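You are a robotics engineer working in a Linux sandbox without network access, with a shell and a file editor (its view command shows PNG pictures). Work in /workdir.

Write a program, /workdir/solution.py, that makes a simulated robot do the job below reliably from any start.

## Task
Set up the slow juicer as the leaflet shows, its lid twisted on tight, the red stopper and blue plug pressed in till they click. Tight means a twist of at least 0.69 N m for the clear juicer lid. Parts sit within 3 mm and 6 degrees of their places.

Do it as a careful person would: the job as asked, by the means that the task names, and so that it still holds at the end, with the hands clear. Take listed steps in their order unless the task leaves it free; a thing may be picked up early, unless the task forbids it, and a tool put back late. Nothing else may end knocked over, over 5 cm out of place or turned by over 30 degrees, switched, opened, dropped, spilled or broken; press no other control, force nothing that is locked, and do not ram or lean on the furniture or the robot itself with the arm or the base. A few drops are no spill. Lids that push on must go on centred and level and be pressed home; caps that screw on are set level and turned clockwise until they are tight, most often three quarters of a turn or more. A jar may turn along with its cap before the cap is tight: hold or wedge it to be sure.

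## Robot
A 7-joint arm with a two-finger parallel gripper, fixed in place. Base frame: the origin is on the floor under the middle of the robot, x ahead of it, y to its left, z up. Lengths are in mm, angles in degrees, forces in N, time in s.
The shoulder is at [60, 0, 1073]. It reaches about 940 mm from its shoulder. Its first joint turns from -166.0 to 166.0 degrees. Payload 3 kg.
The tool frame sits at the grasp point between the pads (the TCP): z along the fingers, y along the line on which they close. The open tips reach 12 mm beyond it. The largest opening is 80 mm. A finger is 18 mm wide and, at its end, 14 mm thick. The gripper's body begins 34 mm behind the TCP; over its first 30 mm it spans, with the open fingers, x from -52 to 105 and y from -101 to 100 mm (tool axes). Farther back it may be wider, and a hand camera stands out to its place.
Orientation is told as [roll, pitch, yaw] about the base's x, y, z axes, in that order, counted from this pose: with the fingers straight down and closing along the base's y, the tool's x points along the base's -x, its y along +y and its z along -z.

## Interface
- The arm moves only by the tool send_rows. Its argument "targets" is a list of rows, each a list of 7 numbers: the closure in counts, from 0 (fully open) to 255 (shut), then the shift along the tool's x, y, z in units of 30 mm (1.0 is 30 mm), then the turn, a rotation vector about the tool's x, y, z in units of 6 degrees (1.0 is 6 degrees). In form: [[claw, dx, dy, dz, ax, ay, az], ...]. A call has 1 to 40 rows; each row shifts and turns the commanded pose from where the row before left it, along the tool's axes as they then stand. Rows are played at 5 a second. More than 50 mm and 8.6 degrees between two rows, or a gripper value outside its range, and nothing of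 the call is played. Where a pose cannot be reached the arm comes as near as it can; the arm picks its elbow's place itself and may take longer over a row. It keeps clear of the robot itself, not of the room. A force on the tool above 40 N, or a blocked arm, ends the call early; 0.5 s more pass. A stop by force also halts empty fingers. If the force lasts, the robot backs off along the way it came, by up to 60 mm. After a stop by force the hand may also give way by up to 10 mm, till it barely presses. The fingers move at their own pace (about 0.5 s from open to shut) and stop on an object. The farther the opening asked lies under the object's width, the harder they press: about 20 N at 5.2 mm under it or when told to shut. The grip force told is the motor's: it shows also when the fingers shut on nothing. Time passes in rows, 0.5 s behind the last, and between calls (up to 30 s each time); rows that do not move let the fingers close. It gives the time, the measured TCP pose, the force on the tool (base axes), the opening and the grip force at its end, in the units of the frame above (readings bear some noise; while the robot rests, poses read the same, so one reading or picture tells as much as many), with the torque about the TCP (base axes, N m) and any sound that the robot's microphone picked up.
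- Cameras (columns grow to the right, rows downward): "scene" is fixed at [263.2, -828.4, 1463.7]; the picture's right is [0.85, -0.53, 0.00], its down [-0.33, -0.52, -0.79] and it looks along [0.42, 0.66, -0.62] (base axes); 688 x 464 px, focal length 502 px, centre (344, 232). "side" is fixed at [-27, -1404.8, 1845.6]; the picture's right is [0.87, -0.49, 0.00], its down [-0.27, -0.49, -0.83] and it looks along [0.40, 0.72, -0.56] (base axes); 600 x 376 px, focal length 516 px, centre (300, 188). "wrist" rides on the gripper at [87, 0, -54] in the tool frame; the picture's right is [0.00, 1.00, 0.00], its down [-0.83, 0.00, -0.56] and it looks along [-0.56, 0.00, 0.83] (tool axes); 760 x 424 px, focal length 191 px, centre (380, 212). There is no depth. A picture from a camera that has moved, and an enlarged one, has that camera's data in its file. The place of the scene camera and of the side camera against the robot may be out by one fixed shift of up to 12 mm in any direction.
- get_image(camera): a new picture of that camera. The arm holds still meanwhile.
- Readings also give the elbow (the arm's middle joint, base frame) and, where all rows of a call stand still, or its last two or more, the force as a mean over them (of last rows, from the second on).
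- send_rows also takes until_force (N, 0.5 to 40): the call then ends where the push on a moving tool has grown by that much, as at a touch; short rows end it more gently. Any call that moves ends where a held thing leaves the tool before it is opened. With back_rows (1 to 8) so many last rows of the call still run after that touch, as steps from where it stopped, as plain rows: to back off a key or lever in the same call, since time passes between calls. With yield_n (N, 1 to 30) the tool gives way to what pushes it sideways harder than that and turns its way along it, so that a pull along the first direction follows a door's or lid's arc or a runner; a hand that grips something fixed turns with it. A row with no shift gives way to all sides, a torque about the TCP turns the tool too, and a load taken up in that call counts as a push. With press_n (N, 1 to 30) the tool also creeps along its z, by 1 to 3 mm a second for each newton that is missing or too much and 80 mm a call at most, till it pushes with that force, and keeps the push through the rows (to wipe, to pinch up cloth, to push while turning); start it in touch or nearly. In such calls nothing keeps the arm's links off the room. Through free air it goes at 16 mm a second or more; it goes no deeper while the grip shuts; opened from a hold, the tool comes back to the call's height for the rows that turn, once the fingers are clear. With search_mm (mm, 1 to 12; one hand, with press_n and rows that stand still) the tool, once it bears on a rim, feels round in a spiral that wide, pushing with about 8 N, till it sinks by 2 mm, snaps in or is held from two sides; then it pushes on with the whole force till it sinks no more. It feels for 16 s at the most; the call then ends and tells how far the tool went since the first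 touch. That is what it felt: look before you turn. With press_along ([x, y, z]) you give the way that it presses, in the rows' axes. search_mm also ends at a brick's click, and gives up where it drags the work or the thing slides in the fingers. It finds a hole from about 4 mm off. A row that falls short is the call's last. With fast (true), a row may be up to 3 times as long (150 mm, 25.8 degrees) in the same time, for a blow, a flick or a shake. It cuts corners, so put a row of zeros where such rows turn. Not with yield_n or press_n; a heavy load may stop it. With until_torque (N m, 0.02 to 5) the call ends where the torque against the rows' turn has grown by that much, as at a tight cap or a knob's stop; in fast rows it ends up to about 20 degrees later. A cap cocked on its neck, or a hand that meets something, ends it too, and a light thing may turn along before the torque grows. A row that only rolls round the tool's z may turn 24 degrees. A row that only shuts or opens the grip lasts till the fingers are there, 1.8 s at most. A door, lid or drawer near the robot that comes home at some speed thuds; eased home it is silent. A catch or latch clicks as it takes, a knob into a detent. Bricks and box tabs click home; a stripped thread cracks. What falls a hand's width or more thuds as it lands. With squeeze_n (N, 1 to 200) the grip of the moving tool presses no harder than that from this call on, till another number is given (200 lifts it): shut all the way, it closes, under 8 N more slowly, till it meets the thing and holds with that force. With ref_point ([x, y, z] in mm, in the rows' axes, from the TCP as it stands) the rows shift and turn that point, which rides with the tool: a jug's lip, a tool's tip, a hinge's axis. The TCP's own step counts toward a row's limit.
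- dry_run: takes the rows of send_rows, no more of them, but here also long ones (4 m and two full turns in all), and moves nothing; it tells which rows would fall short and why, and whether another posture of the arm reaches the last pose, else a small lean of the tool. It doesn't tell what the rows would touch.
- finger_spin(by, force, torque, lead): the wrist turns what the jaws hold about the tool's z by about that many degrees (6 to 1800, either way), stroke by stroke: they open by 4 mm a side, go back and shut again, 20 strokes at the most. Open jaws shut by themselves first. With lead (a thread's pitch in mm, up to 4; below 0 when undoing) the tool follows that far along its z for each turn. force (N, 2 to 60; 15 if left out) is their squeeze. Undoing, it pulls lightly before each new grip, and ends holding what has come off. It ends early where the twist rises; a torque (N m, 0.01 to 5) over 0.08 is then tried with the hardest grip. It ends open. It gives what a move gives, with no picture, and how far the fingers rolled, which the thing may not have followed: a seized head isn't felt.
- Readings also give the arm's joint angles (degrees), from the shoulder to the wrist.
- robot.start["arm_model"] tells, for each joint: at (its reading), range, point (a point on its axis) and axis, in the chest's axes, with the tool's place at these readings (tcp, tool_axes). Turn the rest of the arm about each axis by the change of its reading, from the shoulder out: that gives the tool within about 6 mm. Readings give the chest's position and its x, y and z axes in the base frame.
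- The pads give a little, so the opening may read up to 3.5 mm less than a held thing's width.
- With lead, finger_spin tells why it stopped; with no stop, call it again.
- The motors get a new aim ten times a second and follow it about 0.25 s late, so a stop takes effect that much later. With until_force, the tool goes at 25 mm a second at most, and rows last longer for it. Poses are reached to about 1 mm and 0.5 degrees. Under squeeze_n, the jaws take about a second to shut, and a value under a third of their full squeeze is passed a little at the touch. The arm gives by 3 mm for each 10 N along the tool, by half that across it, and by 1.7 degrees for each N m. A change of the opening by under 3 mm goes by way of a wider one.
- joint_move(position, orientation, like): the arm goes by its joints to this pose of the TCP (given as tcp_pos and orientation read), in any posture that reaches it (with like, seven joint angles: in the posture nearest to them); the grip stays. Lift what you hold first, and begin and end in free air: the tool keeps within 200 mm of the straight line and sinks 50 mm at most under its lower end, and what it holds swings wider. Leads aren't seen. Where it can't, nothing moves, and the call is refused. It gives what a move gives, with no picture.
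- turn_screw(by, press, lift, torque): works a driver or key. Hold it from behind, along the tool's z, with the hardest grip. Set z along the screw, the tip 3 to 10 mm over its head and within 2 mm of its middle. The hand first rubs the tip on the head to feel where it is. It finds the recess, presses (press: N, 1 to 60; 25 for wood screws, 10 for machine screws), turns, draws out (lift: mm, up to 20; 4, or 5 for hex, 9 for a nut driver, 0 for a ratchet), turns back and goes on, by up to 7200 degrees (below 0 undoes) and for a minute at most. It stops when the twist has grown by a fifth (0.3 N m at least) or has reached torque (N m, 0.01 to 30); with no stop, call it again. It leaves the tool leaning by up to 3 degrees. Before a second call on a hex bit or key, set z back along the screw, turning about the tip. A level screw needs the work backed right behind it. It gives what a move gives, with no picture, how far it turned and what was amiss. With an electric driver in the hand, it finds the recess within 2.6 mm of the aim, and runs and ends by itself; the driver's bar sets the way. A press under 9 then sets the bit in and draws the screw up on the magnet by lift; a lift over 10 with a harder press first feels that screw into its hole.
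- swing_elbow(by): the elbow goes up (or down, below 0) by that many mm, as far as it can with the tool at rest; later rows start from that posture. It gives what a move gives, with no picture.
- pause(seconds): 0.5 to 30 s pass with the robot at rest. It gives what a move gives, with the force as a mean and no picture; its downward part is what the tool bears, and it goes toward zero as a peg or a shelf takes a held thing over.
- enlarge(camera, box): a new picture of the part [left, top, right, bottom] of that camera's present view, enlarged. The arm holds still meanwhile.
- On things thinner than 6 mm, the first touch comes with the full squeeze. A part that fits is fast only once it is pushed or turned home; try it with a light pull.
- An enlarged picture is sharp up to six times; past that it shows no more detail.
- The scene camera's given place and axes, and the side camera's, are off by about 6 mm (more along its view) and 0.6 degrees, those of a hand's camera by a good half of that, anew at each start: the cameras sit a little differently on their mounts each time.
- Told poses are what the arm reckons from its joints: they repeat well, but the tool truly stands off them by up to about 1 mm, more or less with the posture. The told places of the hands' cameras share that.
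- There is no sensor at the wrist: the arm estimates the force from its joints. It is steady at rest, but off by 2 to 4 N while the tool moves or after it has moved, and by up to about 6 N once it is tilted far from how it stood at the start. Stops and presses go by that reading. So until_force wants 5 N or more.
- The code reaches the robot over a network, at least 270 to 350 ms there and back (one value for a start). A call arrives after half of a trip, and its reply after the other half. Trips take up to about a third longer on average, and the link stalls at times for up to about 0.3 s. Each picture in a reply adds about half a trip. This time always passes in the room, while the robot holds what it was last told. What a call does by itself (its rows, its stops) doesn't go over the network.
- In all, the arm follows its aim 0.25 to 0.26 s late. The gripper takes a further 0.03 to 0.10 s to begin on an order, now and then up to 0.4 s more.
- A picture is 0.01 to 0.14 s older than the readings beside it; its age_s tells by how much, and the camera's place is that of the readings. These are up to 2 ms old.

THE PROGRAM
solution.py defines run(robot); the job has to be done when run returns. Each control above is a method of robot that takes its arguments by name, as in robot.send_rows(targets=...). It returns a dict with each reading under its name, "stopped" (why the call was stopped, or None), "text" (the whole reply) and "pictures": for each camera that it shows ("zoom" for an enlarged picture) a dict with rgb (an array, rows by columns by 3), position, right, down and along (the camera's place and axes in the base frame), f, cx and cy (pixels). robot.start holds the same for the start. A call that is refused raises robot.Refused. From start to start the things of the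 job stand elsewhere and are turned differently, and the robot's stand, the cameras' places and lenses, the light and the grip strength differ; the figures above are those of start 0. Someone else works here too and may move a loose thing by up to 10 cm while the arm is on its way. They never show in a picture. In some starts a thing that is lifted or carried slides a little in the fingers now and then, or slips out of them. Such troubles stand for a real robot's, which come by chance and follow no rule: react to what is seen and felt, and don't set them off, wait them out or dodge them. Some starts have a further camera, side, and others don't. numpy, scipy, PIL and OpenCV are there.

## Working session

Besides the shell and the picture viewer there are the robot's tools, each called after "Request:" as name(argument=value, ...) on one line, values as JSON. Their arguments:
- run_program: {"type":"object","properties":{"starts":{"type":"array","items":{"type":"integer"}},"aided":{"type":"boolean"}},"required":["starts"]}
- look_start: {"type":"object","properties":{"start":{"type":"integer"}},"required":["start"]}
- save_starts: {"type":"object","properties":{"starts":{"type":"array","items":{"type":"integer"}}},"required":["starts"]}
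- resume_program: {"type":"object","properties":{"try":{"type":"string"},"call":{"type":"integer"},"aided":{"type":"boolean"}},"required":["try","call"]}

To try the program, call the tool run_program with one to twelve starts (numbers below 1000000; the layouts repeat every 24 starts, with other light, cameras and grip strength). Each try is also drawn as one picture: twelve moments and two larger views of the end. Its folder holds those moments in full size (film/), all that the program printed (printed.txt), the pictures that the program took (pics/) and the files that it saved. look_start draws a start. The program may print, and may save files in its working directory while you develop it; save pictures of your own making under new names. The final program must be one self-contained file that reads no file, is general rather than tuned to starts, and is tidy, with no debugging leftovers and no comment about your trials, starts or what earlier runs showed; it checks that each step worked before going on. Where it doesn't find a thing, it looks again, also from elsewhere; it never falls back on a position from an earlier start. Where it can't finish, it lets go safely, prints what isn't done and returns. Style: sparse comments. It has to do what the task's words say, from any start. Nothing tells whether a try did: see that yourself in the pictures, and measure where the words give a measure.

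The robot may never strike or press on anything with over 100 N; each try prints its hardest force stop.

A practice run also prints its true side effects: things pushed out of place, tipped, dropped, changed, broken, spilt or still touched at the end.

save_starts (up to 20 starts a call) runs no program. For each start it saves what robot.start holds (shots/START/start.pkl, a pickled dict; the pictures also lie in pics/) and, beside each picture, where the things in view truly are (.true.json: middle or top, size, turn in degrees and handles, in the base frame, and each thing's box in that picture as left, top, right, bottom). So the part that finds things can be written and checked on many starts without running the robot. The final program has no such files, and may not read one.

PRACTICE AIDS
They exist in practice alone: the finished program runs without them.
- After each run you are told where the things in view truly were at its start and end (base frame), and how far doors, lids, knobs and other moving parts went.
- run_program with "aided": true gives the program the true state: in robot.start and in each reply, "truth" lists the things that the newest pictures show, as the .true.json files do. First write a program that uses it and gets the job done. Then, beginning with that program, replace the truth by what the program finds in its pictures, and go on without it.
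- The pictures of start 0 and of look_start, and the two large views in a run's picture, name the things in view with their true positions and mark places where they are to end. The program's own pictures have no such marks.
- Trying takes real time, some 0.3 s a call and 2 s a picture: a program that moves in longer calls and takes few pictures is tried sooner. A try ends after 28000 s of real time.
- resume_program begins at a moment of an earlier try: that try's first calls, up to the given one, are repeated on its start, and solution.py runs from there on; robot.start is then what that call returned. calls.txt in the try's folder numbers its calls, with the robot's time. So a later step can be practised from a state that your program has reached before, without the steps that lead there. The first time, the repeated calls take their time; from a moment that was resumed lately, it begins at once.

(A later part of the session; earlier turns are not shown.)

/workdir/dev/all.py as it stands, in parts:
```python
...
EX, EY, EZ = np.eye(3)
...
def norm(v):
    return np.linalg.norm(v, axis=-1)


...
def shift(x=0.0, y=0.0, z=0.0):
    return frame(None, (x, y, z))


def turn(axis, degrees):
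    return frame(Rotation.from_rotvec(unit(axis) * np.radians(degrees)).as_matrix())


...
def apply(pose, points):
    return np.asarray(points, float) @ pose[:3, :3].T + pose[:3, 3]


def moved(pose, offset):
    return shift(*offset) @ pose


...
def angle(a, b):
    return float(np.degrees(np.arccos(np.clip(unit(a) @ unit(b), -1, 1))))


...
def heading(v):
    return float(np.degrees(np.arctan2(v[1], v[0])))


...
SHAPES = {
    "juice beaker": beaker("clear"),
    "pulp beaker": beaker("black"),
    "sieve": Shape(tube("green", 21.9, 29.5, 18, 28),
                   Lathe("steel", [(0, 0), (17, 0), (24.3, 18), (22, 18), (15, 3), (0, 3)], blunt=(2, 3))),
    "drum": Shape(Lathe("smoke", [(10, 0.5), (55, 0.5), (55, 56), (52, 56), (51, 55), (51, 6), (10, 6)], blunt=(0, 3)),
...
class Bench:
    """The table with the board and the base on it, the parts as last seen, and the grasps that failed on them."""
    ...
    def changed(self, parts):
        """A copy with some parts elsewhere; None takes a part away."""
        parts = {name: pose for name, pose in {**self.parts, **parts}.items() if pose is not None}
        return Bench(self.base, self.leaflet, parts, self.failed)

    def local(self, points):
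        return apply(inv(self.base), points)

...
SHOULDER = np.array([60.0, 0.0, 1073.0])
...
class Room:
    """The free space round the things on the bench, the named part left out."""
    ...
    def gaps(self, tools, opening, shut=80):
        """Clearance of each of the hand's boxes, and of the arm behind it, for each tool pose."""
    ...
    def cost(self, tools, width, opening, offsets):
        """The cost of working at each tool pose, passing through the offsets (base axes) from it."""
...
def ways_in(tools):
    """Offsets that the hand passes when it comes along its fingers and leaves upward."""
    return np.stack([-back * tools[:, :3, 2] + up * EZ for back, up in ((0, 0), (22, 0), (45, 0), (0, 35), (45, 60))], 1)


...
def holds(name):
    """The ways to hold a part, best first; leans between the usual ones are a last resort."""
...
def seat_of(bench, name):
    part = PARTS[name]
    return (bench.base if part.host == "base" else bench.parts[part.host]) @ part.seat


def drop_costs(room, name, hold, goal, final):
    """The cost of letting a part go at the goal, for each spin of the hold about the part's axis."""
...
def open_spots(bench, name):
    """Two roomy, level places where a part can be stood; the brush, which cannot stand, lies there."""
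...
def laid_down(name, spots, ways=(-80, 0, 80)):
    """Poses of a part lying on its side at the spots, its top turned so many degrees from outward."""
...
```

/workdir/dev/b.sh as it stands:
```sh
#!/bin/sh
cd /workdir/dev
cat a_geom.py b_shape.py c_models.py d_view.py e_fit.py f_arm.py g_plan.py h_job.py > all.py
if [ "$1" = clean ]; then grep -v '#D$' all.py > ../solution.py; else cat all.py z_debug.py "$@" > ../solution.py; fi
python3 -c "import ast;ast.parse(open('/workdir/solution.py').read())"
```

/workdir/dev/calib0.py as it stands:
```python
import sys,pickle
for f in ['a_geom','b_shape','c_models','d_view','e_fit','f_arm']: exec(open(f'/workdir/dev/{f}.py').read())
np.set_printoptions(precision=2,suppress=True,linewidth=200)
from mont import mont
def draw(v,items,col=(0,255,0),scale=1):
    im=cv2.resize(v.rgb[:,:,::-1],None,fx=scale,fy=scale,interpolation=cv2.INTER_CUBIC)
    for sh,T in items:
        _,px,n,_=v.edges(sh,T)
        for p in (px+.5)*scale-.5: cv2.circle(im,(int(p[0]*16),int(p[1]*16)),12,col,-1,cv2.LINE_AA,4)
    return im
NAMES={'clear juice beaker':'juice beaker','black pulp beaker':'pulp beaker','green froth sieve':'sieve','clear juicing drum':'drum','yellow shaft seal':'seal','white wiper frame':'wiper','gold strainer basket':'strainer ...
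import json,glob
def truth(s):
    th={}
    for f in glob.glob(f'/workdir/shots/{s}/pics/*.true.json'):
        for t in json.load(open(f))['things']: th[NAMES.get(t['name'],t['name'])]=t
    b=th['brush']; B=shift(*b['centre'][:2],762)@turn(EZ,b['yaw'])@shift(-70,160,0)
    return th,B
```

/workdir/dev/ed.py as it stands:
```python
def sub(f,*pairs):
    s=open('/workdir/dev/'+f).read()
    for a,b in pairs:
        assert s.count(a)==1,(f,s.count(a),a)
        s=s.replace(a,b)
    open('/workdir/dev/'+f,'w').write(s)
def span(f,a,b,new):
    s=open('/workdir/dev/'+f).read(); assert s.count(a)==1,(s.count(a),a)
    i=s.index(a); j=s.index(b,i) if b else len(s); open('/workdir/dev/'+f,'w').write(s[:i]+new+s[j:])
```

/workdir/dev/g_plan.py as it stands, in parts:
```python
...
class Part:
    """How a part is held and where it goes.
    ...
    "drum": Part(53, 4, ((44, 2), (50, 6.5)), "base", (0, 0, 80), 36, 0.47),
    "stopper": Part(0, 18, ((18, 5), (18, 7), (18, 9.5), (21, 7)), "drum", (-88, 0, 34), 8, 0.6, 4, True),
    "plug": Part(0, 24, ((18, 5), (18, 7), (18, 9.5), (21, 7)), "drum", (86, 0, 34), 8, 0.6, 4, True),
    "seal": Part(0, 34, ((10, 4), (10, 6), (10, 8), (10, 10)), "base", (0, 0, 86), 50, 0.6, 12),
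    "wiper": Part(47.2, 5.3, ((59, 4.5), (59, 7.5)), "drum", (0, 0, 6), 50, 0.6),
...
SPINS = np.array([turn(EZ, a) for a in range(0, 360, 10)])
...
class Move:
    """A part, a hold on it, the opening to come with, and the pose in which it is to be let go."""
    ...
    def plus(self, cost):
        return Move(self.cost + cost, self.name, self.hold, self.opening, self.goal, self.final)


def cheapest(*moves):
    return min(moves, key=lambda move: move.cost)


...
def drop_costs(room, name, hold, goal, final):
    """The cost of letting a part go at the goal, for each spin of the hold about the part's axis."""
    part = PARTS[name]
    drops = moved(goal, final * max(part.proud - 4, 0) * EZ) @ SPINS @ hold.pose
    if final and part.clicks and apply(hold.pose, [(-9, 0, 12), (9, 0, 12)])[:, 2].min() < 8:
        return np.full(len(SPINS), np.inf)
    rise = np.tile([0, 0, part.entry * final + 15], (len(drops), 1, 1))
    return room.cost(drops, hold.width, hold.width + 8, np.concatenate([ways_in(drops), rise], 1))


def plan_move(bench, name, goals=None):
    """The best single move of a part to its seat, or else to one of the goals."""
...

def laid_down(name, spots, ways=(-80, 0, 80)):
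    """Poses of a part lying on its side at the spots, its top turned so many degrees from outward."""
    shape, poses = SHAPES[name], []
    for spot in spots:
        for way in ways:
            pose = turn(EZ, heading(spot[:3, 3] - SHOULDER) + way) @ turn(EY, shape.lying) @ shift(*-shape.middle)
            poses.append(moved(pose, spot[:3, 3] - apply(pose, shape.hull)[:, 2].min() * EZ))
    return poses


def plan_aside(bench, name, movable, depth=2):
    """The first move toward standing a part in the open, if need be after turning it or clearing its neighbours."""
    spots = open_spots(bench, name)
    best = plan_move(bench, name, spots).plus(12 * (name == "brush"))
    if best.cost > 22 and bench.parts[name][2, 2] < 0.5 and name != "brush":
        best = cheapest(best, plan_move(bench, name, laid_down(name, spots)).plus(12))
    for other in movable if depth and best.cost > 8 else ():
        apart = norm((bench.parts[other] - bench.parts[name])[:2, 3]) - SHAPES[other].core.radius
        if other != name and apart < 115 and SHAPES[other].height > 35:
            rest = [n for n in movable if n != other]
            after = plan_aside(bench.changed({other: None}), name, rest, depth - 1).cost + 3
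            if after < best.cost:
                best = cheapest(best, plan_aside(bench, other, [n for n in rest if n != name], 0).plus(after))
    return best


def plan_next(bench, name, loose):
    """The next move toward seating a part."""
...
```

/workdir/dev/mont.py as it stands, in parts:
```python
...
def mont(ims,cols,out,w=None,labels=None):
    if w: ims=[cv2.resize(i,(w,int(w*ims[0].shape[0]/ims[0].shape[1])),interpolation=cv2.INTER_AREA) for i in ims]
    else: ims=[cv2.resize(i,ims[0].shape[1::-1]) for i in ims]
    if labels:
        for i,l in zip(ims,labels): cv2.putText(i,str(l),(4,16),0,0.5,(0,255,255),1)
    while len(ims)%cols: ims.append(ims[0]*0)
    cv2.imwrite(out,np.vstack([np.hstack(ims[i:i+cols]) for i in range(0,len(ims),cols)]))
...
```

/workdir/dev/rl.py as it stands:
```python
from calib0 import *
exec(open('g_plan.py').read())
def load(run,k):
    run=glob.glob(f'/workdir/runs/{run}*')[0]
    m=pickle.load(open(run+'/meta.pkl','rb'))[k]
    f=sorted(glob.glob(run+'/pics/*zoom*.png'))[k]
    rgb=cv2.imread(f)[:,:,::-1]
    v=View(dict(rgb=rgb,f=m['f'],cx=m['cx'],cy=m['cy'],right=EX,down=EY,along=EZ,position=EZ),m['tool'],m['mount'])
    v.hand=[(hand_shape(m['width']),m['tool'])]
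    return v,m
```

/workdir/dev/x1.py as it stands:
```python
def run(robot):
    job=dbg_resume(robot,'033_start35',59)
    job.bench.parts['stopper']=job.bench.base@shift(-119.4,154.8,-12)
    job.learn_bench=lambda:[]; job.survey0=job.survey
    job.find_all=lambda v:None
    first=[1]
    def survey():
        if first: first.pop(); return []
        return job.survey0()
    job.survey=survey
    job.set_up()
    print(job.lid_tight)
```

```bash
cd /workdir/dev; cat > /tmp/e.py <<'EOF'
from ed import *
sub('g_plan.py',
('''    "stopper": Part(0, 18, ((18, 5), (18, 7), (18, 9.5), (21, 7)), "drum", (-88, 0, 34), 8, 0.6, 4, True),
    "plug": Part(0, 24, ((18, 5), (18, 7), (18, 9.5), (21, 7)), "drum", (86, 0, 34), 8, 0.6, 4, True),
''','''    "stopper": Part(0, 18, ((18, 5), (18, 7), (18, 9.5), (21, 7), (12, 8)), "drum", (-88, 0, 34), 8, 0.6, 4, True),
    "plug": Part(0, 24, ((18, 5), (18, 7), (18, 9.5), (21, 7), (12, 8)), "drum", (86, 0, 34), 8, 0.6, 4, True),
'''),
('''    drops = moved(goal, final * max(part.proud - 4, 0) * EZ) @ SPINS @ hold.pose
''','''    drops = moved(goal, (max(part.proud - 4, 0) if final else 3 * (goal[2, 2] < 0.5)) * EZ) @ SPINS @ hold.pose
'''))
EOF
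PYTHONPATH=. python3 /tmp/e.py; cat t34.py; cat > t37.py <<'EOF'
from rl import *
import time
M=pickle.load(open(glob.glob(f'/workdir/runs/036*')[0]+'/meta.pkl','rb')); m=M[2]
for name in ('stopper','plug'):
  for spot in ((-121.6,159.6,-12),(-200,-50,0),(0,-120,0),(150,-100,0),(190,40,0)):
    bench=Bench(m['base'],m['leaflet'],m['parts'])
    bench.parts[name]=bench.base@shift(*spot)@shift(z=24)@turn(EX,180); o=[]; t=time.time()
    for k in range(5):
        mv=plan_next(bench,name,m['loose'])
        if not mv.name: o.append('NONE'); break
        o.append(f"{mv.name} {mv.final} {mv.cost:.1f} hold {angle(mv.hold.pose[:3,2],-EZ):.0f} -> {bench.local(mv.goal[:3,3])} {mv.goal[2,2]:.1f};")
        if mv.final: break
        bench.parts[mv.name]=mv.goal
    print(name,spot,*o,round(time.time()-t))
EOF
python3 t37.py
```

```text
from rl import *
import time
M=pickle.load(open(glob.glob(f'/workdir/runs/{sys.argv[1]}*')[0]+'/meta.pkl','rb')); m=M[int(sys.argv[2])]
bench=Bench(m['base'],m['leaflet'],m['parts']); loose=list(m['loose']); B=m['base']
for n in list(loose):
    for k in range(6):
        t=time.time(); mv=plan_next(bench,n,loose)
        print(n,'->',mv.name,mv.final,round(mv.cost,1),mv.name and round(angle(mv.hold.pose[:3,2],-EZ)),mv.name and (inv(B)@mv.goal)[:3,2:].T.round(1).tolist(),round(time.time()-t,1),flush=True)
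        if mv.name is None or mv.final: break
        bench.parts[mv.name]=mv.goal
    bench.parts[n]=seat_of(bench,n); loose.remove(n)
stopper (-121.6, 159.6, -12) NONE 13
stopper (-200, -50, 0) NONE 30
stopper (0, -120, 0) NONE 26
stopper (150, -100, 0) NONE 66
stopper (190, 40, 0) NONE 26
plug (-121.6, 159.6, -12) NONE 13
plug (-200, -50, 0) NONE 29
plug (0, -120, 0) NONE 25
plug (150, -100, 0) NONE 63
plug (190, 40, 0) NONE 28
```

```bash
cd /workdir/dev; cat > t38.py <<'EOF'
from rl import *
import time
np.set_printoptions(precision=1)
M=pickle.load(open(glob.glob(f'/workdir/runs/036*')[0]+'/meta.pkl','rb')); m=M[2]
name='stopper'
bench=Bench(m['base'],m['leaflet'],m['parts'])
bench.parts[name]=bench.base@shift(-200,-50,0)@shift(z=24)@turn(EX,180)
sp=open_spots(bench,name); room=Room(bench,name); goals=laid_down(name,sp)
print([(bench.local(g[:3,3]),g[:3,2]) for g in goals])
for h in holds(name):
    a=angle(h.pose[:3,2],-EZ)
    if a<115 or h.pose[0,2]<0: continue
    picks=bench.parts[name]@SPINS@h.pose
    t=room.cost(picks,h.width,h.width+8,ways_in(picks)).min()
    d=min(drop_costs(room,name,h,g,False).min() for g in goals)
    g=room.gaps(picks,h.width+8,h.width).max(0)
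    print(round(a),apply(h.pose,[0,0,0]),'%.1f %.1f'%(t,d),g)
EOF
python3 t38.py
```

```text
[(array([-506.7, -229.9,   -3. ]), array([ 0.8, -0.6,  0. ])), (array([-491.4, -228.4,   -3. ]), array([0.7, 0.7, 0. ])), (array([-490.3, -213. ,   -3. ]), array([-0.6,  0.8,  0. ])), (array([-131.5, -183.4,    9. ]), array([ 0.3, -1. ,  0. ])), (array([-118.7, -191.9,    9. ]), array([1. , 0.1, 0. ])), (array([-108. , -180.7,    9. ]), array([0.1, 1. , 0. ]))]
125 [-4.1  0.  15.1] inf inf [ -5.4   4.7  11.9   8.7  12.1  24.5  26.  -11.8  26.  128.5]
150 [-2.5  0.  13.7] inf inf [-4.6 11.4 23.  16.2  2.4 26.   8.1 18.8 26.  91.6]
180 [-0.  0. 13.] inf inf [ -1.   11.9   9.4   0.    0.   26.   14.5  15.3  26.  120.1]
125 [-5.7  0.  14. ] inf inf [ -4.2   5.8  13.    9.9  13.5  24.5  26.  -10.7  26.  129.7]
125 [-5.7  0.  17. ] inf inf [ -7.2   2.8  10.    6.9  13.9  22.   26.  -13.7  26.   75.2]
150 [-3.5  0.  11.9] inf inf [-2.8 13.1 24.7 16.3  2.4 26.  10.1 20.6 26.  92.2]
150 [-3.5  0.  14.9] inf inf [-5.8 10.1 21.7 17.6  0.9 26.   7.5 17.6 26.  89.8]
180 [-0.  0. 11.] inf inf [  1.   11.5   8.7   0.    0.   26.   14.5  15.3  26.  121. ]
180 [-0.  0. 14.] inf inf [ -2.   12.3   9.4   0.    0.   26.   14.5  15.3  26.  118.4]
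125 [-6.6  0.   7.4] inf inf [  2.3  12.4  19.6  12.9  14.3  26.   26.   -4.1  26.  136.2]
150 [-4.   0.   5.1] inf inf [  4.   20.   24.6  15.5   5.4  26.   16.2  26.   26.  100.2]
180 [-0.  0.  4.] inf inf [  8.   10.5   7.3   0.    4.   26.   14.6  15.3  26.  124.2]
125 [-7.8  0.  12.6] inf inf [ -2.8   7.3  14.5  10.4  15.5  24.5  26.   -9.3  26.  131.1]
150 [-4.7  0.   9.8] inf inf [-0.7 15.3 26.  16.8  2.4 26.  12.6 22.7 26.  95. ]
180 [-0.   0.   8.5] inf inf [  3.5  11.4   8.3   0.    0.   26.   14.5  15.3  26.  122. ]
116 [-4.5  0.  15.8] inf inf [ -5.2   2.3   7.5   1.5   5.7  24.3  26.  -22.4  22.   77. ]
120 [-4.3  0.  15.5] inf inf [ -5.3   3.3   9.5   4.7  10.8  20.1  26.  -17.8  26.   77.9]
133 [-3.7  0.  14.6] inf inf [-5.4  6.9 15.7 15.   3.1 26.  22.2 -2.1 26.  94.7]
141 [-3.1  0.  14.1] inf inf [-5.1  9.  19.3 19.1  0.  26.  16.3  7.8 26.  93.3]
160 [-1.7  0.  13.3] inf inf [ -3.7  13.9  19.8   8.8   7.8  26.    1.3  26.   26.  133.4]
170 [-0.9  0.  13.1] inf inf [ -2.5  16.   15.1   0.4   0.   26.    2.9  21.3  26.  127.3]
116 [-6.3  0.  14.9] inf 4.7 [ -4.3   3.1   8.4   2.4   6.6  26.   26.  -21.5  22.9  76.5]
116 [-6.3  0.  17.9] inf 4.8 [ -7.3   0.1   5.4  -0.6   3.6  24.8  26.  -24.5  19.9  75.6]
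120 [-6.1  0.  14.5] inf inf [ -4.3   4.3  10.5   5.7  11.8  21.8  26.  -16.8  26.   80.9]
120 [-6.1  0.  17.5] inf inf [ -7.3   1.3   7.5   2.7   8.8  19.9  26.  -19.8  26.   77.4]
133 [-5.1  0.  13.2] inf inf [-4.   8.2 17.1 16.4  4.2 26.  24.2 -0.8 26.  95.8]
133 [-5.1  0.  16.2] inf inf [-7.   5.2 14.1 13.4  4.1 26.  22.1 -3.8 26.  93.4]
141 [-4.4  0.  12.6] inf inf [-3.5 10.6 20.8 19.6  0.  26.  18.3  9.3 26.  94.2]
141 [-4.4  0.  15.6] inf inf [-6.5  7.6 17.8 17.2  0.  26.  15.9  6.3 26.  91.2]
160 [-2.4  0.  11.4] inf inf [ -1.8  15.7  20.3   8.8   9.1  26.    2.5  26.   26.  135.2]
160 [-2.4  0.  14.4] inf inf [-4.8 12.7 20.6  9.6  8.2 26.   1.3 26.  26.  88.4]
170 [-1.2  0.  11.1] inf inf [ -0.5  16.1  15.2   0.4   0.7  26.    2.9  21.3  26.  130.6]
170 [-1.2  0.  14.1] inf inf [ -3.5  15.1  15.6   0.9   0.   26.    2.4  21.8  26.  125.6]
116 [-7.2  0.   8.5] inf 3.8 [  2.2   9.6  14.8   8.   13.   26.   26.  -15.1  26.   81.8]
120 [-6.9  0.   8. ] inf inf [  2.2  10.8  17.   11.2  18.3  26.   26.  -10.3  26.   83.9]
133 [-5.9  0.   6.5] inf inf [  2.7  14.9  23.7  16.1   7.4  26.   26.    5.9  26.  101.8]
141 [-5.   0.   5.8] inf inf [  3.2  17.4  26.   19.4   3.7  26.   23.4  16.1  26.  100.5]
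160 [-2.7  0.   4.5] 4.9 inf [  5.2  18.   19.5   7.1  13.3  26.    9.1  26.   26.  139.1]
170 [-1.4  0.   4.1] inf inf [  6.5  15.1  13.6   0.    7.6  26.    4.   20.6  26.  134.1]
116 [-8.5  0.  13.8] inf 2.9 [ -3.2   4.2   9.5   3.5   7.7  26.   26.  -20.4  24.   79.1]
120 [-8.2  0.  13.3] inf inf [ -3.    5.6  11.7   7.   13.   24.2  26.  -15.5  26.   82.5]
133 [-6.9  0.  11.5] inf inf [-2.3  9.9 18.8 14.8  5.9 26.  26.   0.9 26.  96.2]
141 [-6.   0.  10.6] inf inf [-1.6 12.5 22.8 19.7  0.5 26.  20.2 11.3 26.  96.5]
160 [-3.2  0.   9.1] inf inf [  0.6  18.1  20.5   8.8  10.7  26.    5.   26.   26.  137.4]
170 [-1.6  0.   8.6] inf inf [  2.   16.1  15.2   0.4   3.2  26.    2.9  21.3  26.  131.5]
```

```bash
cd /workdir/dev; cat > /tmp/e.py <<'EOF'
from ed import *
sub('g_plan.py',
('''def laid_down(name, spots, ways=(-80, 0, 80)):
    """Poses of a part lying on its side at the spots, its top turned so many degrees from outward."""
    shape, poses = SHAPES[name], []
    for spot in spots:
        for way in ways:
            pose = turn(EZ, heading(spot[:3, 3] - SHOULDER) + way) @ turn(EY, shape.lying) @ shift(*-shape.middle)
''','''def laid_down(name, spots, ways=(-80, 0, 80), raised=0):
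    """Poses of a part on its side at the spots, its top turned from outward and its foot raised by so many degrees."""
    shape, poses = SHAPES[name], []
    for spot in spots:
        for way in ways:
            pose = turn(EZ, heading(spot[:3, 3] - SHOULDER) + way) @ turn(EY, shape.lying + raised)
            pose = pose @ shift(*-shape.middle)
'''),
('''    best = plan_move(bench, name, spots).plus(12 * (name == "brush"))
    if best.cost > 22 and bench.parts[name][2, 2] < 0.5 and name != "brush":
        best = cheapest(best, plan_move(bench, name, laid_down(name, spots)).plus(12))
''','''    upright = bench.parts[name][2, 2]
    if upright < -0.7:
        spots = laid_down(name, spots, (-90, -45, 0, 45, 90), 25)
    best = plan_move(bench, name, spots).plus(12 * (name == "brush"))
    if best.cost > 22 and -0.7 <= upright < 0.5 and name != "brush":
        best = cheapest(best, plan_move(bench, name, laid_down(name, spots)).plus(12))
'''))
EOF
PYTHONPATH=. python3 /tmp/e.py; sed -i 's/        bench.parts\[mv.name\]=mv.goal/        bench.parts[mv.name]=mv.goal\n        if -0.7<mv.goal[2,2]<-0.1: c=apply(mv.goal,[0,0,12]); bench.parts[mv.name]=shift(c[0],c[1],bench.ground(c)+SHAPES[name].radius)@turn(EZ,heading(mv.goal[:3,2]))@turn(EY,90)@shift(z=-12)/' t37.py; python3 t37.py
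```

```text
Still running in the background as job /tmp/bash_jobs.1000/d1c83b1f2c75 (pid 8032).
```

```bash
sleep 120; cat /tmp/bash_jobs.1000/d1c83b1f2c75/stdout; cat /tmp/bash_jobs.1000/d1c83b1f2c75/rc
```

```text
stopper (-121.6, 159.6, -12) stopper False 25.8 hold 160 -> [-507.58 -227.8     5.41] -0.4; stopper False 23.6 hold 80 -> [-506.74 -229.93   -3.04] 0.0; stopper False 23.5 hold 80 -> [-506.74 -229.93   -3.04] 0.0; stopper False 23.5 hold 80 -> [-506.74 -229.93   -3.04] 0.0; stopper False 23.5 hold 80 -> [-506.74 -229.93   -3.04] 0.0; 67
stopper (-200, -50, 0) strainer False 27.3 hold 0 -> [-500.   -220.    -12.01] 1.0; stopper False 23.5 hold 141 -> [-209.59 -136.84   17.42] -0.4; stopper False 24.0 hold 80 -> [-248.07   21.3     8.96] 0.0; stopper False 22.6 hold 80 -> [-248.07   21.3     8.96] 0.0; stopper False 22.6 hold 80 -> [-248.07   21.3     8.96] 0.0; 85
stopper (0, -120, 0) NONE 18
stopper (150, -100, 0) stopper False 23.6 hold 160 -> [ 367.79 -207.59   17.43] -0.4; stopper False 23.3 hold 80 -> [ 367.01 -209.74    8.97] 0.0; stopper False 23.2 hold 80 -> [ 367.01 -209.74    8.97] 0.0; stopper False 23.2 hold 80 -> [ 367.01 -209.74    8.97] 0.0; stopper False 23.2 hold 80 -> [ 367.01 -209.74    8.97] 0.0; 147
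stopper (190, 40, 0) lid False 26.3 hold 0 -> [-500.   -220.    -12.01] 1.0; stopper False 22.2 hold 141 -> [ 367.79 -207.59   17.43] -0.4; stopper False 23.3 hold 80 -> [ 367.01 -209.74    8.97] 0.0; stopper False 23.2 hold 80 -> [ 367.01 -209.74    8.97] 0.0; stopper False 23.2 hold 80 -> [ 367.01 -209.74    8.97] 0.0; 107
plug (-121.6, 159.6, -12) plug False 26.0 hold 160 -> [-507.58 -227.8     8.13] -0.4; plug True 8.9 hold 60 -> [ 85.01   0.97 114.  ] 1.0; 24
plug (-200, -50, 0) strainer False 26.8 hold 0 -> [-500.   -220.    -12.01] 1.0; plug False 23.1 hold 141 -> [-209.59 -136.84   20.14] -0.4; plug True 7.1 hold 60 -> [ 85.01   0.97 114.  ] 1.0; 51
plug (0, -120, 0) NONE 18
plug (150, -100, 0) plug False 17.2 hold 150 -> [ 367.79 -207.59   20.15] -0.4; plug True 8.6 hold 60 -> [ 85.01   0.97 114.  ] 1.0; 43
plug (190, 40, 0) lid False 18.8 hold 0 -> [-500.   -220.    -12.01] 1.0; plug False 14.8 hold 150 -> [ 367.79 -207.59   20.15] -0.4; plug True 8.5 hold 60 -> [ 85.01   0.97 114.  ] 1.0; 42
0
```

```bash
cd /workdir/dev; cat > t38.py <<'EOF'
from rl import *
import time
np.set_printoptions(precision=1)
M=pickle.load(open(glob.glob(f'/workdir/runs/036*')[0]+'/meta.pkl','rb')); m=M[2]
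name='stopper'
bench=Bench(m['base'],m['leaflet'],m['parts'])
sp=open_spots(bench,name); room=Room(bench,name); goals=laid_down(name,sp)[:3]
for h in holds(name):
    a=angle(h.pose[:3,2],-EZ)
    if not 35<a<86: continue
    ts=[]
    for g in goals:
        picks=g@SPINS@h.pose
        ts.append(room.cost(picks,h.width,h.width+8,ways_in(picks)).min())
    d=drop_costs(room,name,h,seat_of(bench,name),True).min()
    if min(ts)<99 or d<99: print(round(a*np.sign(h.pose[0,2])),apply(h.pose,[0,0,0]),'own %.1f'%h.cost,np.array(ts),'%.1f'%d)
EOF
python3 t38.py
```

```text
-45 [ 4.9  0.  22.9] own 2.4 [inf inf inf] 2.4
-45 [ 4.9  0.  25.9] own 2.4 [inf inf inf] 1.7
45 [-4.9  0.  25.9] own 2.4 [inf inf inf] 7.1
-60 [ 6.1  0.  24.5] own 3.0 [inf inf inf] 2.6
-45 [ 6.7  0.  24.7] own 3.1 [inf inf inf] 1.9
45 [-6.7  0.  24.7] own 3.1 [inf inf 3.7] 7.8
60 [-6.9  0.  16. ] own 3.3 [2.7 2.8 2.1] inf
80 [-6.9  0.  19.2] own 3.6 [1.3 1.9 1.5] inf
80 [-6.9  0.  22.2] own 3.6 [1.3 1.9 1.4] inf
-80 [ 6.9  0.  19.2] own 3.6 [inf 2.5 inf] 5.3
-80 [ 6.9  0.  22.2] own 3.6 [inf 2.5 inf] 4.1
-60 [ 8.2  0.  22.8] own 3.8 [inf inf inf] 3.1
60 [-8.2  0.  22.8] own 3.8 [3.6 2.1 1.5] inf
80 [-7.9  0.  13.4] own 3.9 [1.1 1.7 1.5] inf
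-80 [ 7.9  0.  13.4] own 3.9 [inf 2.3 inf] inf
80 [-9.4  0.  19.6] own 4.3 [0.9 1.4 1. ] inf
-80 [ 9.4  0.  19.6] own 4.3 [inf 2.1 inf] 4.9
-38 [ 4.3  0.  23.5] own 12.1 [inf inf inf] 1.8
-38 [ 4.3  0.  26.5] own 12.1 [inf inf inf] 1.4
38 [-4.3  0.  23.5] own 12.1 [inf inf inf] 5.7
38 [-4.3  0.  26.5] own 12.1 [inf inf inf] 3.7
-52 [ 5.5  0.  25.3] own 12.7 [inf inf inf] 2.1
-38 [ 5.8  0.  25.5] own 12.9 [inf inf inf] 1.6
38 [-5.8  0.  25.5] own 12.9 [inf inf inf] 4.1
85 [-5.   0.  18.4] own 13.0 [1.9 2.5 2.3] inf
-85 [ 5.   0.  18.4] own 13.0 [inf  3. inf] inf
66 [-6.4  0.  20.8] own 13.2 [2.3 2.8 2.1] inf
66 [-6.4  0.  23.8] own 13.2 [2.4 2.8 2.1] inf
-66 [ 6.4  0.  20.8] own 13.2 [inf 5.7 inf] inf
-66 [ 6.4  0.  23.8] own 13.2 [inf 5.7 inf] 3.0
-52 [ 7.5  0.  23.8] own 13.4 [inf inf inf] 2.3
52 [-7.5  0.  23.8] own 13.4 [inf 5.4 2.3] inf
72 [-6.7  0.  20.2] own 13.5 [1.6 2.4 1.6] inf
72 [-6.7  0.  23.2] own 13.5 [1.6 2.3 1.6] inf
-72 [ 6.7  0.  20.2] own 13.5 [inf 3.2 inf] inf
-72 [ 6.7  0.  23.2] own 13.5 [inf 3.2 inf] 3.5
66 [-7.3  0.  15.3] own 13.5 [1.7 2.4 1.6] inf
-66 [ 7.3  0.  15.3] own 13.5 [inf 4.7 inf] inf
85 [-7.   0.  18.6] own 13.6 [1.2 1.8 1.6] inf
85 [-7.   0.  21.6] own 13.6 [1.2 1.8 1.5] inf
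-85 [ 7.   0.  18.6] own 13.6 [inf 2.3 inf] inf
-85 [ 7.   0.  21.6] own 13.6 [inf 2.3 inf] inf
72 [-7.6  0.  14.5] own 13.8 [1.2 2.  1.3] inf
-72 [ 7.6  0.  14.5] own 13.8 [inf 2.8 inf] inf
85 [-8.   0.  12.7] own 13.9 [1.1 1.6 2.2] inf
-85 [ 8.   0.  12.7] own 13.9 [inf 2.2 9.6] inf
66 [-8.7  0.  21.9] own 14.0 [1.3 1.8 1.2] inf
-66 [ 8.7  0.  21.9] own 14.0 [inf 3.7 inf] 3.4
72 [-9.   0.  20.9] own 14.2 [0.9 1.6 0.9] inf
-72 [ 9.   0.  20.9] own 14.2 [inf 2.4 inf] 3.9
85 [-9.5  0.  18.8] own 14.3 [0.9 1.4 1.3] inf
-85 [ 9.5  0.  18.8] own 14.3 [inf 1.7 6.1] inf
```

```bash
cd /workdir/dev; cat > /tmp/e.py <<'EOF'
from ed import *
span('g_plan.py','def plan_aside(','    for other in movable if depth','''def plan_laying(bench, name, spots, due):
    """The best move that lays a part on its side; one that is due is laid so that it can be seated from there."""
    on_head = bench.parts[name][2, 2] < -0.7
    goals = laid_down(name, spots, raised=25 * on_head)
    best = Move()
    if due:
        after = [plan_move(bench.changed({name: flat}), name).cost for flat in laid_down(name, spots)]
        best = plan_move(bench, name, [goal for goal, cost in zip(goals, after) if cost <= min(after) + 5])
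    if not best.name:
        best = plan_move(bench, name, goals).plus(10 * due)
    if not best.name and on_head:
        best = plan_move(bench, name, laid_down(name, spots, (0,), 90)).plus(20)
    return best


def plan_aside(bench, name, movable, depth=2):
    """The first move toward standing a part in the open, if need be after turning it or clearing its neighbours."""
    spots, upright = open_spots(bench, name), bench.parts[name][2, 2]
    best = plan_move(bench, name, spots).plus(12 * (name == "brush")) if upright > -0.7 else Move()
    if best.cost > 22 and upright < 0.5 and name != "brush":
        best = cheapest(best, plan_laying(bench, name, spots, depth == 2 and name == movable[0]).plus(12))
''')
EOF
PYTHONPATH=. python3 /tmp/e.py; sed -i "s/m\['loose'\])/[name]+[n for n in m['loose'] if n not in('plug','stopper')])/; s/round(time.time()-t))/round(time.time()-t),flush=True)/; s/for name in ('stopper','plug')/for name in sys.argv[1:]/" t37.py; (timeout 560 python3 t37.py stopper > /tmp/o1 & timeout 560 python3 t37.py plug > /tmp/o2; wait); cat /tmp/o1 /tmp/o2
```

```text
stopper (-121.6, 159.6, -12) stopper False 38.6 hold 160 -> [-289.7    55.09   17.42] -0.4; stopper True 9.0 hold 80 -> [-88.94  -3.51 114.  ] 1.0; 58
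stopper (-200, -50, 0) strainer False 39.5 hold 0 -> [-500.   -220.    -12.01] 1.0; stopper False 37.7 hold 160 -> [-269.76   15.19   17.42] -0.4; stopper True 8.8 hold 80 -> [-88.94  -3.51 114.  ] 1.0; 127
stopper (0, -120, 0) NONE 67
stopper (150, -100, 0) lid False 38.7 hold 0 -> [-500.   -220.    -12.01] 1.0; auger False 38.1 hold 0 -> [260. -60.   0.] 1.0; auger False 38.3 hold 0 -> [260. -60.   0.] 1.0; auger False 38.3 hold 0 -> [260. -60.   0.] 1.0; auger False 38.3 hold 0 -> [260. -60.   0.] 1.0; 272
plug (-121.6, 159.6, -12) plug False 38.0 hold 160 -> [-506.11 -229.      8.13] -0.4; plug True 9.3 hold 60 -> [ 85.01   0.97 114.  ] 1.0; 43
plug (-200, -50, 0) strainer False 39.0 hold 0 -> [-500.   -220.    -12.01] 1.0; plug False 35.3 hold 141 -> [-209.2  -138.69   20.14] -0.4; plug True 7.1 hold 60 -> [ 85.01   0.97 114.  ] 1.0; 98
plug (0, -120, 0) NONE 48
plug (150, -100, 0) plug False 29.2 hold 150 -> [ 366.35 -208.83   20.15] -0.4; plug True 8.7 hold 60 -> [ 85.01   0.97 114.  ] 1.0; 69
plug (190, 40, 0) lid False 30.8 hold 0 -> [-500.   -220.    -12.01] 1.0; plug False 26.8 hold 150 -> [ 366.35 -208.83   20.15] -0.4; plug True 8.6 hold 60 -> [ 85.01   0.97 114.  ] 1.0; 101
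```

```bash
cd /workdir/dev; cat > /tmp/e.py <<'EOF'
from ed import *
sub('g_plan.py',
('''            if after < best.cost:
                best = cheapest(best, plan_aside(bench, other, [n for n in rest if n != name], 0).plus(after))
''','''            move = plan_aside(bench, other, [n for n in rest if n != name], 0) if after < best.cost else Move()
            if move.name and norm((move.goal - bench.parts[other])[:2, 3]) > 50:
                best = cheapest(best, move.plus(after))
'''))
EOF
PYTHONPATH=. python3 /tmp/e.py; ./b.sh x1.py
```

```text
(no output)
```

Request:
resume_program(try="033_start35", call=192)

```text
start 35: the program ran to its end; ended at 1294 s after 252 calls; force stops 0; side effects: none; picture: runs/037_start35/film.png
truly, at the start (base frame, mm): clear juice beaker middle [495.0, 41.0, 791.0], turned 142.0 degrees; black pulp beaker middle [557.0, -530.0, 779.0], turned -93.0 degrees; green froth sieve middle [500.0, -292.0, 776.0], turned -74.0 degrees; clear juicing drum middle [816.0, 255.0, 789.0], turned 42.0 degrees; yellow shaft seal middle [461.0, -63.0, 764.0], turned -102.0 degrees; white wiper frame middle [597.0, 318.0, 794.0], turned 32.0 degrees; gold strainer basket middle [604.0, 168.0, 800.0], turned -81.0 degrees; brown auger middle [595.0, -342.0, 805.0], turned 124.0 degrees; red hopper middle [675.0, -483.0, 783.0], turned 85.0 degrees; black pusher middle [771.0, -487.0, 801.0], turned -167.0 degrees; orange cleaning brush middle [538.0, -140.0, 818.0], turned -90.0 degrees; clear juicer lid middle [728.0, -298.0, 810.0], turned -90.0 degrees; red spout stopper middle [606.0, -94.0, 774.0], turned 173.0 degrees; blue pulp plug middle [478.0, -223.0, 774.0], turned -71.0 degrees
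truly, at the end (base frame, mm): clear juice beaker middle [699.0, 32.0, 799.0], turned -158.0 degrees; black pulp beaker middle [699.0, -172.0, 799.0], turned -103.0 degrees; green froth sieve middle [699.0, 32.0, 824.0], turned 105.0 degrees; clear juicing drum middle [698.0, -68.0, 870.0], turned -93.0 degrees; yellow shaft seal middle [698.0, -70.0, 854.0], turned -57.0 degrees; white wiper frame middle [699.0, -70.0, 880.0], turned 92.0 degrees; gold strainer basket middle [698.0, -70.0, 886.0], turned 100.0 degrees; brown auger middle [698.0, -70.0, 903.0], turned -82.0 degrees; red hopper middle [699.0, -69.0, 991.0], turned 16.0 degrees; black pusher middle [698.0, -70.0, 989.0], turned -46.0 degrees; orange cleaning brush middle [644.0, -138.0, 826.0], turned -141.0 degrees; clear juicer lid middle [698.0, -69.0, 936.0], turned 101.0 degrees; red spout stopper middle [702.0, 19.0, 888.0], turned 46.0 degrees; blue pulp plug middle [694.0, -155.0, 888.0], turned 45.0 degrees; juicer motor base middle [698.0, -70.0, 820.0], turned -90.0 degrees; beige prep board middle [638.0, -70.0, 767.0], turned -90.0 degrees
True
```

```bash
cd /workdir/dev; python3 s.py 037; grep -n "twist" -B3 -A6 /workdir/runs/037*/log.txt | cut -c1-220; python3 s.py 033_start33 | cut -c1-2500
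```

```text
037_start35 grip 27.7 stopp [TROUBLE the stopper has shifted t 646.1] *stopp [locate stopper [0.22, 0.35, 0.5] [-291.7 50. 12.1] t98.4 y-143.0] stopp [TROUBLE the stopper has shifted t 760.5] stopp [click 17 snap -0.1] plug [click 17 snap 0.3] *seal seal [seated again seal [1.5 1.4] [ 0.3 -1.3 -0.3] t0.2 y0.0] wiper strai auger [down (0, 0) [-0.1 -0.1 14.8] t0.3 y0.1] [wiggle 36 1.35] lid [twist 0 True 137.8] hoppe pushe brush [tip False 0.5 [-0. -0. 0.2] t0.0 y0.0] [beside 0.0] [seated again brush [1.8 1.6] [ 0.6 -0.2 -0.2] t0.3 y-0.0] | True
330-    . 1153.0 p [699.0, -69.7, 967.8] F [1.1, -0.3, 1.7] T [0.09, -0.08, 0.08] w 47.6 26.6 | mean force: [0.48, 0.27, 1.51]
331-    . 1154.0 p [699.0, -69.7, 967.8] F [-0.9, 0.2, 3.9] T [0.07, -0.06, 0.04] w 47.6 27.2 | 
332-    . 1162.4 p [699.8, -68.5, 965.5] F [-0.9, 1.4, 2.0] T [-0.19, -0.24, 0.11] w 47.0 25.1 | stopped in row 28: the torque grew by the amount asked; the commanded pose is now the measured one
333:  twist 0 True 137.8 
334-    . 1163.7 p [699.7, -68.5, 965.4] F [-2.2, 1.5, 1.4] T [-0.07, -0.23, 0.02] w 66.1 0.1 | mean force: [-1.72, 1.44, 1.38]
335-    . 1165.4 p [699.2, -68.4, 1010.7] F [-1.0, 0.6, 1.5] T [0.03, 0.0, -0.13] w 66.1 0.1 | 
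336-  seated lid 1.24 [0.9] d=[ 0.2 -0.6 -0.1] tilt=0.1 yaw=0.0
337-  view v038_lid_seated # 51
338-    . 1169.5 p [599.7, -481.9, 1090.8] F [-0.6, 0.4, 1.3] T [0.03, -0.15, -0.06] w 66.1 0.0 | 
339-  travel err d=[-1.8  0.   1.2] tilt=0.4 yaw=-0.1 strain 0.24 elbow [25.5 25.7 -5.3] [-25.5, 35.9, -24.8, 66.9, 14.7, 80.4, -48.5]
033_start33 grip 45.7 juice [down (0, 0) [ 0.4 -0.1 3.1] t0.3 y0.1] pulp  sieve [down (0, 0) [-0.8 0.3 3.9] t0.2 y0.0] drum stopp !231.1 heard: thud / stopped in row 10: the held thing left the tool; the commanded pose is now t [TROUBLE the stopper is not in the fingers t 231.1] [locate stopper [None, 0.65, 0.0] [-180.4 -71.9 0.1] t0.0 y0.0] stopp [click 17 snap 0.3] plug [click 17 snap 1.3] seal [seated again seal [1.4 1.4] [-0.6 -0.4 4. ] t11.5 y-0.6] wiper !412.5 heard: thud / stopped in row 11: the held thing left the tool; the commanded pose is now t [TROUBLE the wiper is not in the fingers t 412.5] [locate wiper [None, 0.64, 0.1] [-358. -150.5 0. ] t0.0 y18.7] wiper strai auger lid [twist 0 True 88.3] hoppe pushe brush [tip False 0.47 [ -0. 0. -14.] t0.0 y-0.0] [down (0, 0) [ 0.9 -0.1 19.7] t0.2 y-0.3] [tip True 0.48 [ 19.4 -11.2 1.2] t16.0 y1.0] [tip True 0.3 [-5.7 3.3 0.8] t4.7 y0.1] [tip True 0.41 [15.2 -8.8 0.4] t12.5 y0.6] [tip True 0.5 [ 17.9 -10.3 0.9] t14.7 y0.8] [TROUBLE the brush does not stay put in the fingers t 719.8] [tip True 0.38 [ 29.6 -17.1 4.5] t24.7 y2.4] [tip True 0.4 [13.7 -7.9 0.2] t11.2 y0.5] [tip True 0.0 [-2.1 1.2 0.2] t1.7 y0.0] *brush [TROUBLE the brush has shifted t 755.6] *brush [tip False 0.39 [0. 0. 0.] t0.0 y-0.0] brush [TROUBLE the hand met something on its way t 817.3] brush [tip False 0.22 [-0. 0. 20.5] t0.0 y0.0] [beside 0.02] [seated again brush [1.6 1.7] [-0.3 -1.4 -0. ] t0.4 y0.0] | The juicer is set up.
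```

```bash
cd /workdir/dev; python3 s.py 033_start33 -v 660 725 -r | cut -c1-170 | head -70; cat > t39.py <<'EOF'
from rl import *
run=sys.argv[1]
M=pickle.load(open(glob.glob(f'/workdir/runs/{run}*')[0]+'/meta.pkl','rb'))
ks=[k for k,m in enumerate(M) if m['held']=='brush']; print(ks); out=[]
for k in ks[:9]:
    v,m=load(run,k); out.append(draw(v,[(SHAPES['brush'],m['tool']@m['in_hand'])]))
mont(out,3,'/workdir/pics/a.png',506,[str(k) for k in ks])
EOF
python3 t39.py 033_start33
```

```text
. 666.1 p [611.8, 307.5, 1026.0] F [-1.0, 0.3, 0.7] w 24.6 44.7 | stopped in row 36: force
down (0, 0) d=[ 0.1 -0. 0.2] tilt=0.0 yaw=0.1
. 667.3 p [611.9, 307.4, 1026.0] F [-1.3, 0.1, 0.2] w 34.3 0.0 | 
. 668.9 p [603.7, 338.1, 1057.3] F [-0.8, 0.0, 0.3] w 34.3 0.1 |
seated pusher 1.4 [1.] d=[ 0.6 -0.2 0.6] tilt=0.3 yaw=0.0
view v065_pusher_seated # 88
. 673.1 p [592.2, 183.0, 1091.8] F [-0.2, 0.3, 1.0] w 34.3 0.0 |
travel err d=[0.5 0.1 0.2] tilt=0.2 yaw=0.6 strain 0.0 elbow [-1.4 3.2 -0.5] [43.0, 1.8, -24.3, 113.4, 0.9, 64.8, -26.0]
MOVE brush True 6.94 45.0 30 t 673.1
. 679.1 p [561.0, 103.4, 911.2] F [0.6, 0.9, -0.3] w 30.4 0.1 |
travel err d=[ 1.1 -1.1 0.1] tilt=0.3 yaw=-0.3 strain 0.0 elbow [ 2.3 53. -5.3] [31.8, 19.7, -34.6, 124.2, 57.3, 72.1, -143.5]
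confirm brush [1.2] [0.8] d=[ 0.2 0.6 -0. ] tilt=0.1 yaw=-0.0
view v066_brush # 90
. 682.5 p [560.2, 103.9, 867.9] F [-0.6, -0.3, 0.9] w 30.4 0.1 |
confirm brush [1.2 1.5] [0.8 0.8] d=[-0.3 0. -0.1] tilt=0.0 yaw=-0.0
view v067_brush # 91
. 684.3 p [558.0, 111.4, 858.6] F [-1.4, 1.3, 2.4] w 30.4 0.0 |
. 686.5 p [552.3, 134.7, 834.4] F [-1.3, 1.1, 0.3] w 30.4 0.1 |
grasp err d=[ 0.1 -0.2 -0.4] tilt=0.1 yaw=-0.0
. 687.7 p [552.4, 134.7, 834.7] F [-0.6, 0.5, 0.6] w 10.9 44.6 | 
. 689.2 p [551.9, 134.6, 869.0] F [-1.3, -0.4, 0.6] w 12.1 45.6 |
. 692.4 p [625.0, 210.4, 884.4] F [-2.9, 1.1, 0.8] w 12.1 45.0 |
travel err d=[-0.7 -0.4 -0.5] tilt=0.3 yaw=0.0 strain 0.03 elbow [-10.4 57.4 -8.3] [36.5, 29.5, -28.5, 114.4, 72.4, 63.3, -133.5]
tip False 0.47 d=[ -0. 0. -14.] tilt=0.0 yaw=-0.0
host 0.25 [0.7] d=[0.2 0.4 0. ] tilt=0.0 yaw=0.0
view v068_brush_hover # 92
. 694.0 p [625.0, 210.3, 887.8] F [-0.5, 1.1, 0.7] w 12.1 44.9 |
. 695.0 p [625.1, 210.3, 886.8] F [-1.1, 0.8, 1.0] w 12.1 45.4 |
. 697.5 p [624.8, 209.0, 877.2] F [-0.8, -2.3, -0.3] w 12.1 44.8 | stopped in row 8: force
. 699.2 p [625.2, 209.7, 876.3] F [-1.9, -2.2, 1.7] w 12.1 44.5 | stopped in row 5: force
down (0, 0) d=[ 0.9 -0.1 19.7] tilt=0.2 yaw=-0.3
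. 700.9 p [625.1, 209.9, 891.5] F [-1.1, 1.4, 1.4] w 12.1 44.7 |
. 703.6 p [624.9, 210.6, 891.1] F [-1.3, 1.2, 0.5] w 12.1 45.2 |
travel err d=[-0.1 -0.3 0.4] tilt=0.1 yaw=-0.2 strain 0.02 elbow [-9.9 53.5 -6.4] [35.3, 28.2, -27.0, 114.8, 71.2, 62.4, -132.8]
tip True 0.48 d=[ 19.4 -11.2 1.2] tilt=16.0 yaw=1.0
. 707.6 p [625.7, 210.2, 891.3] F [-1.8, 0.8, -0.3] w 12.1 44.8 |
travel err d=[ 0.1 0.1 -0.1] tilt=0.3 yaw=0.1 strain 0.08 elbow [-5.7 62.2 -9.6] [28.5, 36.5, -27.0, 106.2, 75.1, 84.6, -142.1]
tip True 0.3 d=[-5.7 3.3 0.8] tilt=4.7 yaw=0.1
. 710.8 p [626.4, 210.0, 892.3] F [-0.5, 0.9, 6.8] w 12.1 45.1 |
travel err d=[-0.5 -0.5 -1. ] tilt=0.3 yaw=-0.1 strain 0.03 elbow [-6.5 60.4 -8.7] [30.0, 34.7, -27.2, 107.3, 72.9, 80.3, -141.0]
tip True 0.41 d=[15.2 -8.8 0.4] tilt=12.5 yaw=0.6
. 719.8 p [685.4, 22.2, 798.8] F [0.1, 0.1, 1.7] w 12.1 45.4 |
travel err d=[-0. -0.3 0.3] tilt=0.1 yaw=-0.4 strain 0.0 elbow [ -0.1 133.3 -44.8] [37.0, 52.7, -46.9, 99.5, 64.6, 67.0, 35.2]
tip True 0.5 d=[ 17.9 -10.3 0.9] tilt=14.7 yaw=0.8
TROUBLE the brush does not stay put in the fingers t 719.8
. 722.4 p [705.7, -31.6, 791.5] F [0.3, 0.2, 0.7] w 12.1 44.7 |
travel err d=[-0.8 -1. -0.1] tilt=0.2 yaw=0.0 strain 0.0 elbow [ 0.6 152.9 -59.8] [38.9, 57.8, -50.9, 97.4, 59.3, 58.9, 33.4]
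tip True 0.38 d=[ 29.6 -17.1 4.5] tilt=24.7 yaw=2.4
[92, 93, 94, 95, 96, 97, 98, 99, 105, 112, 113]
```

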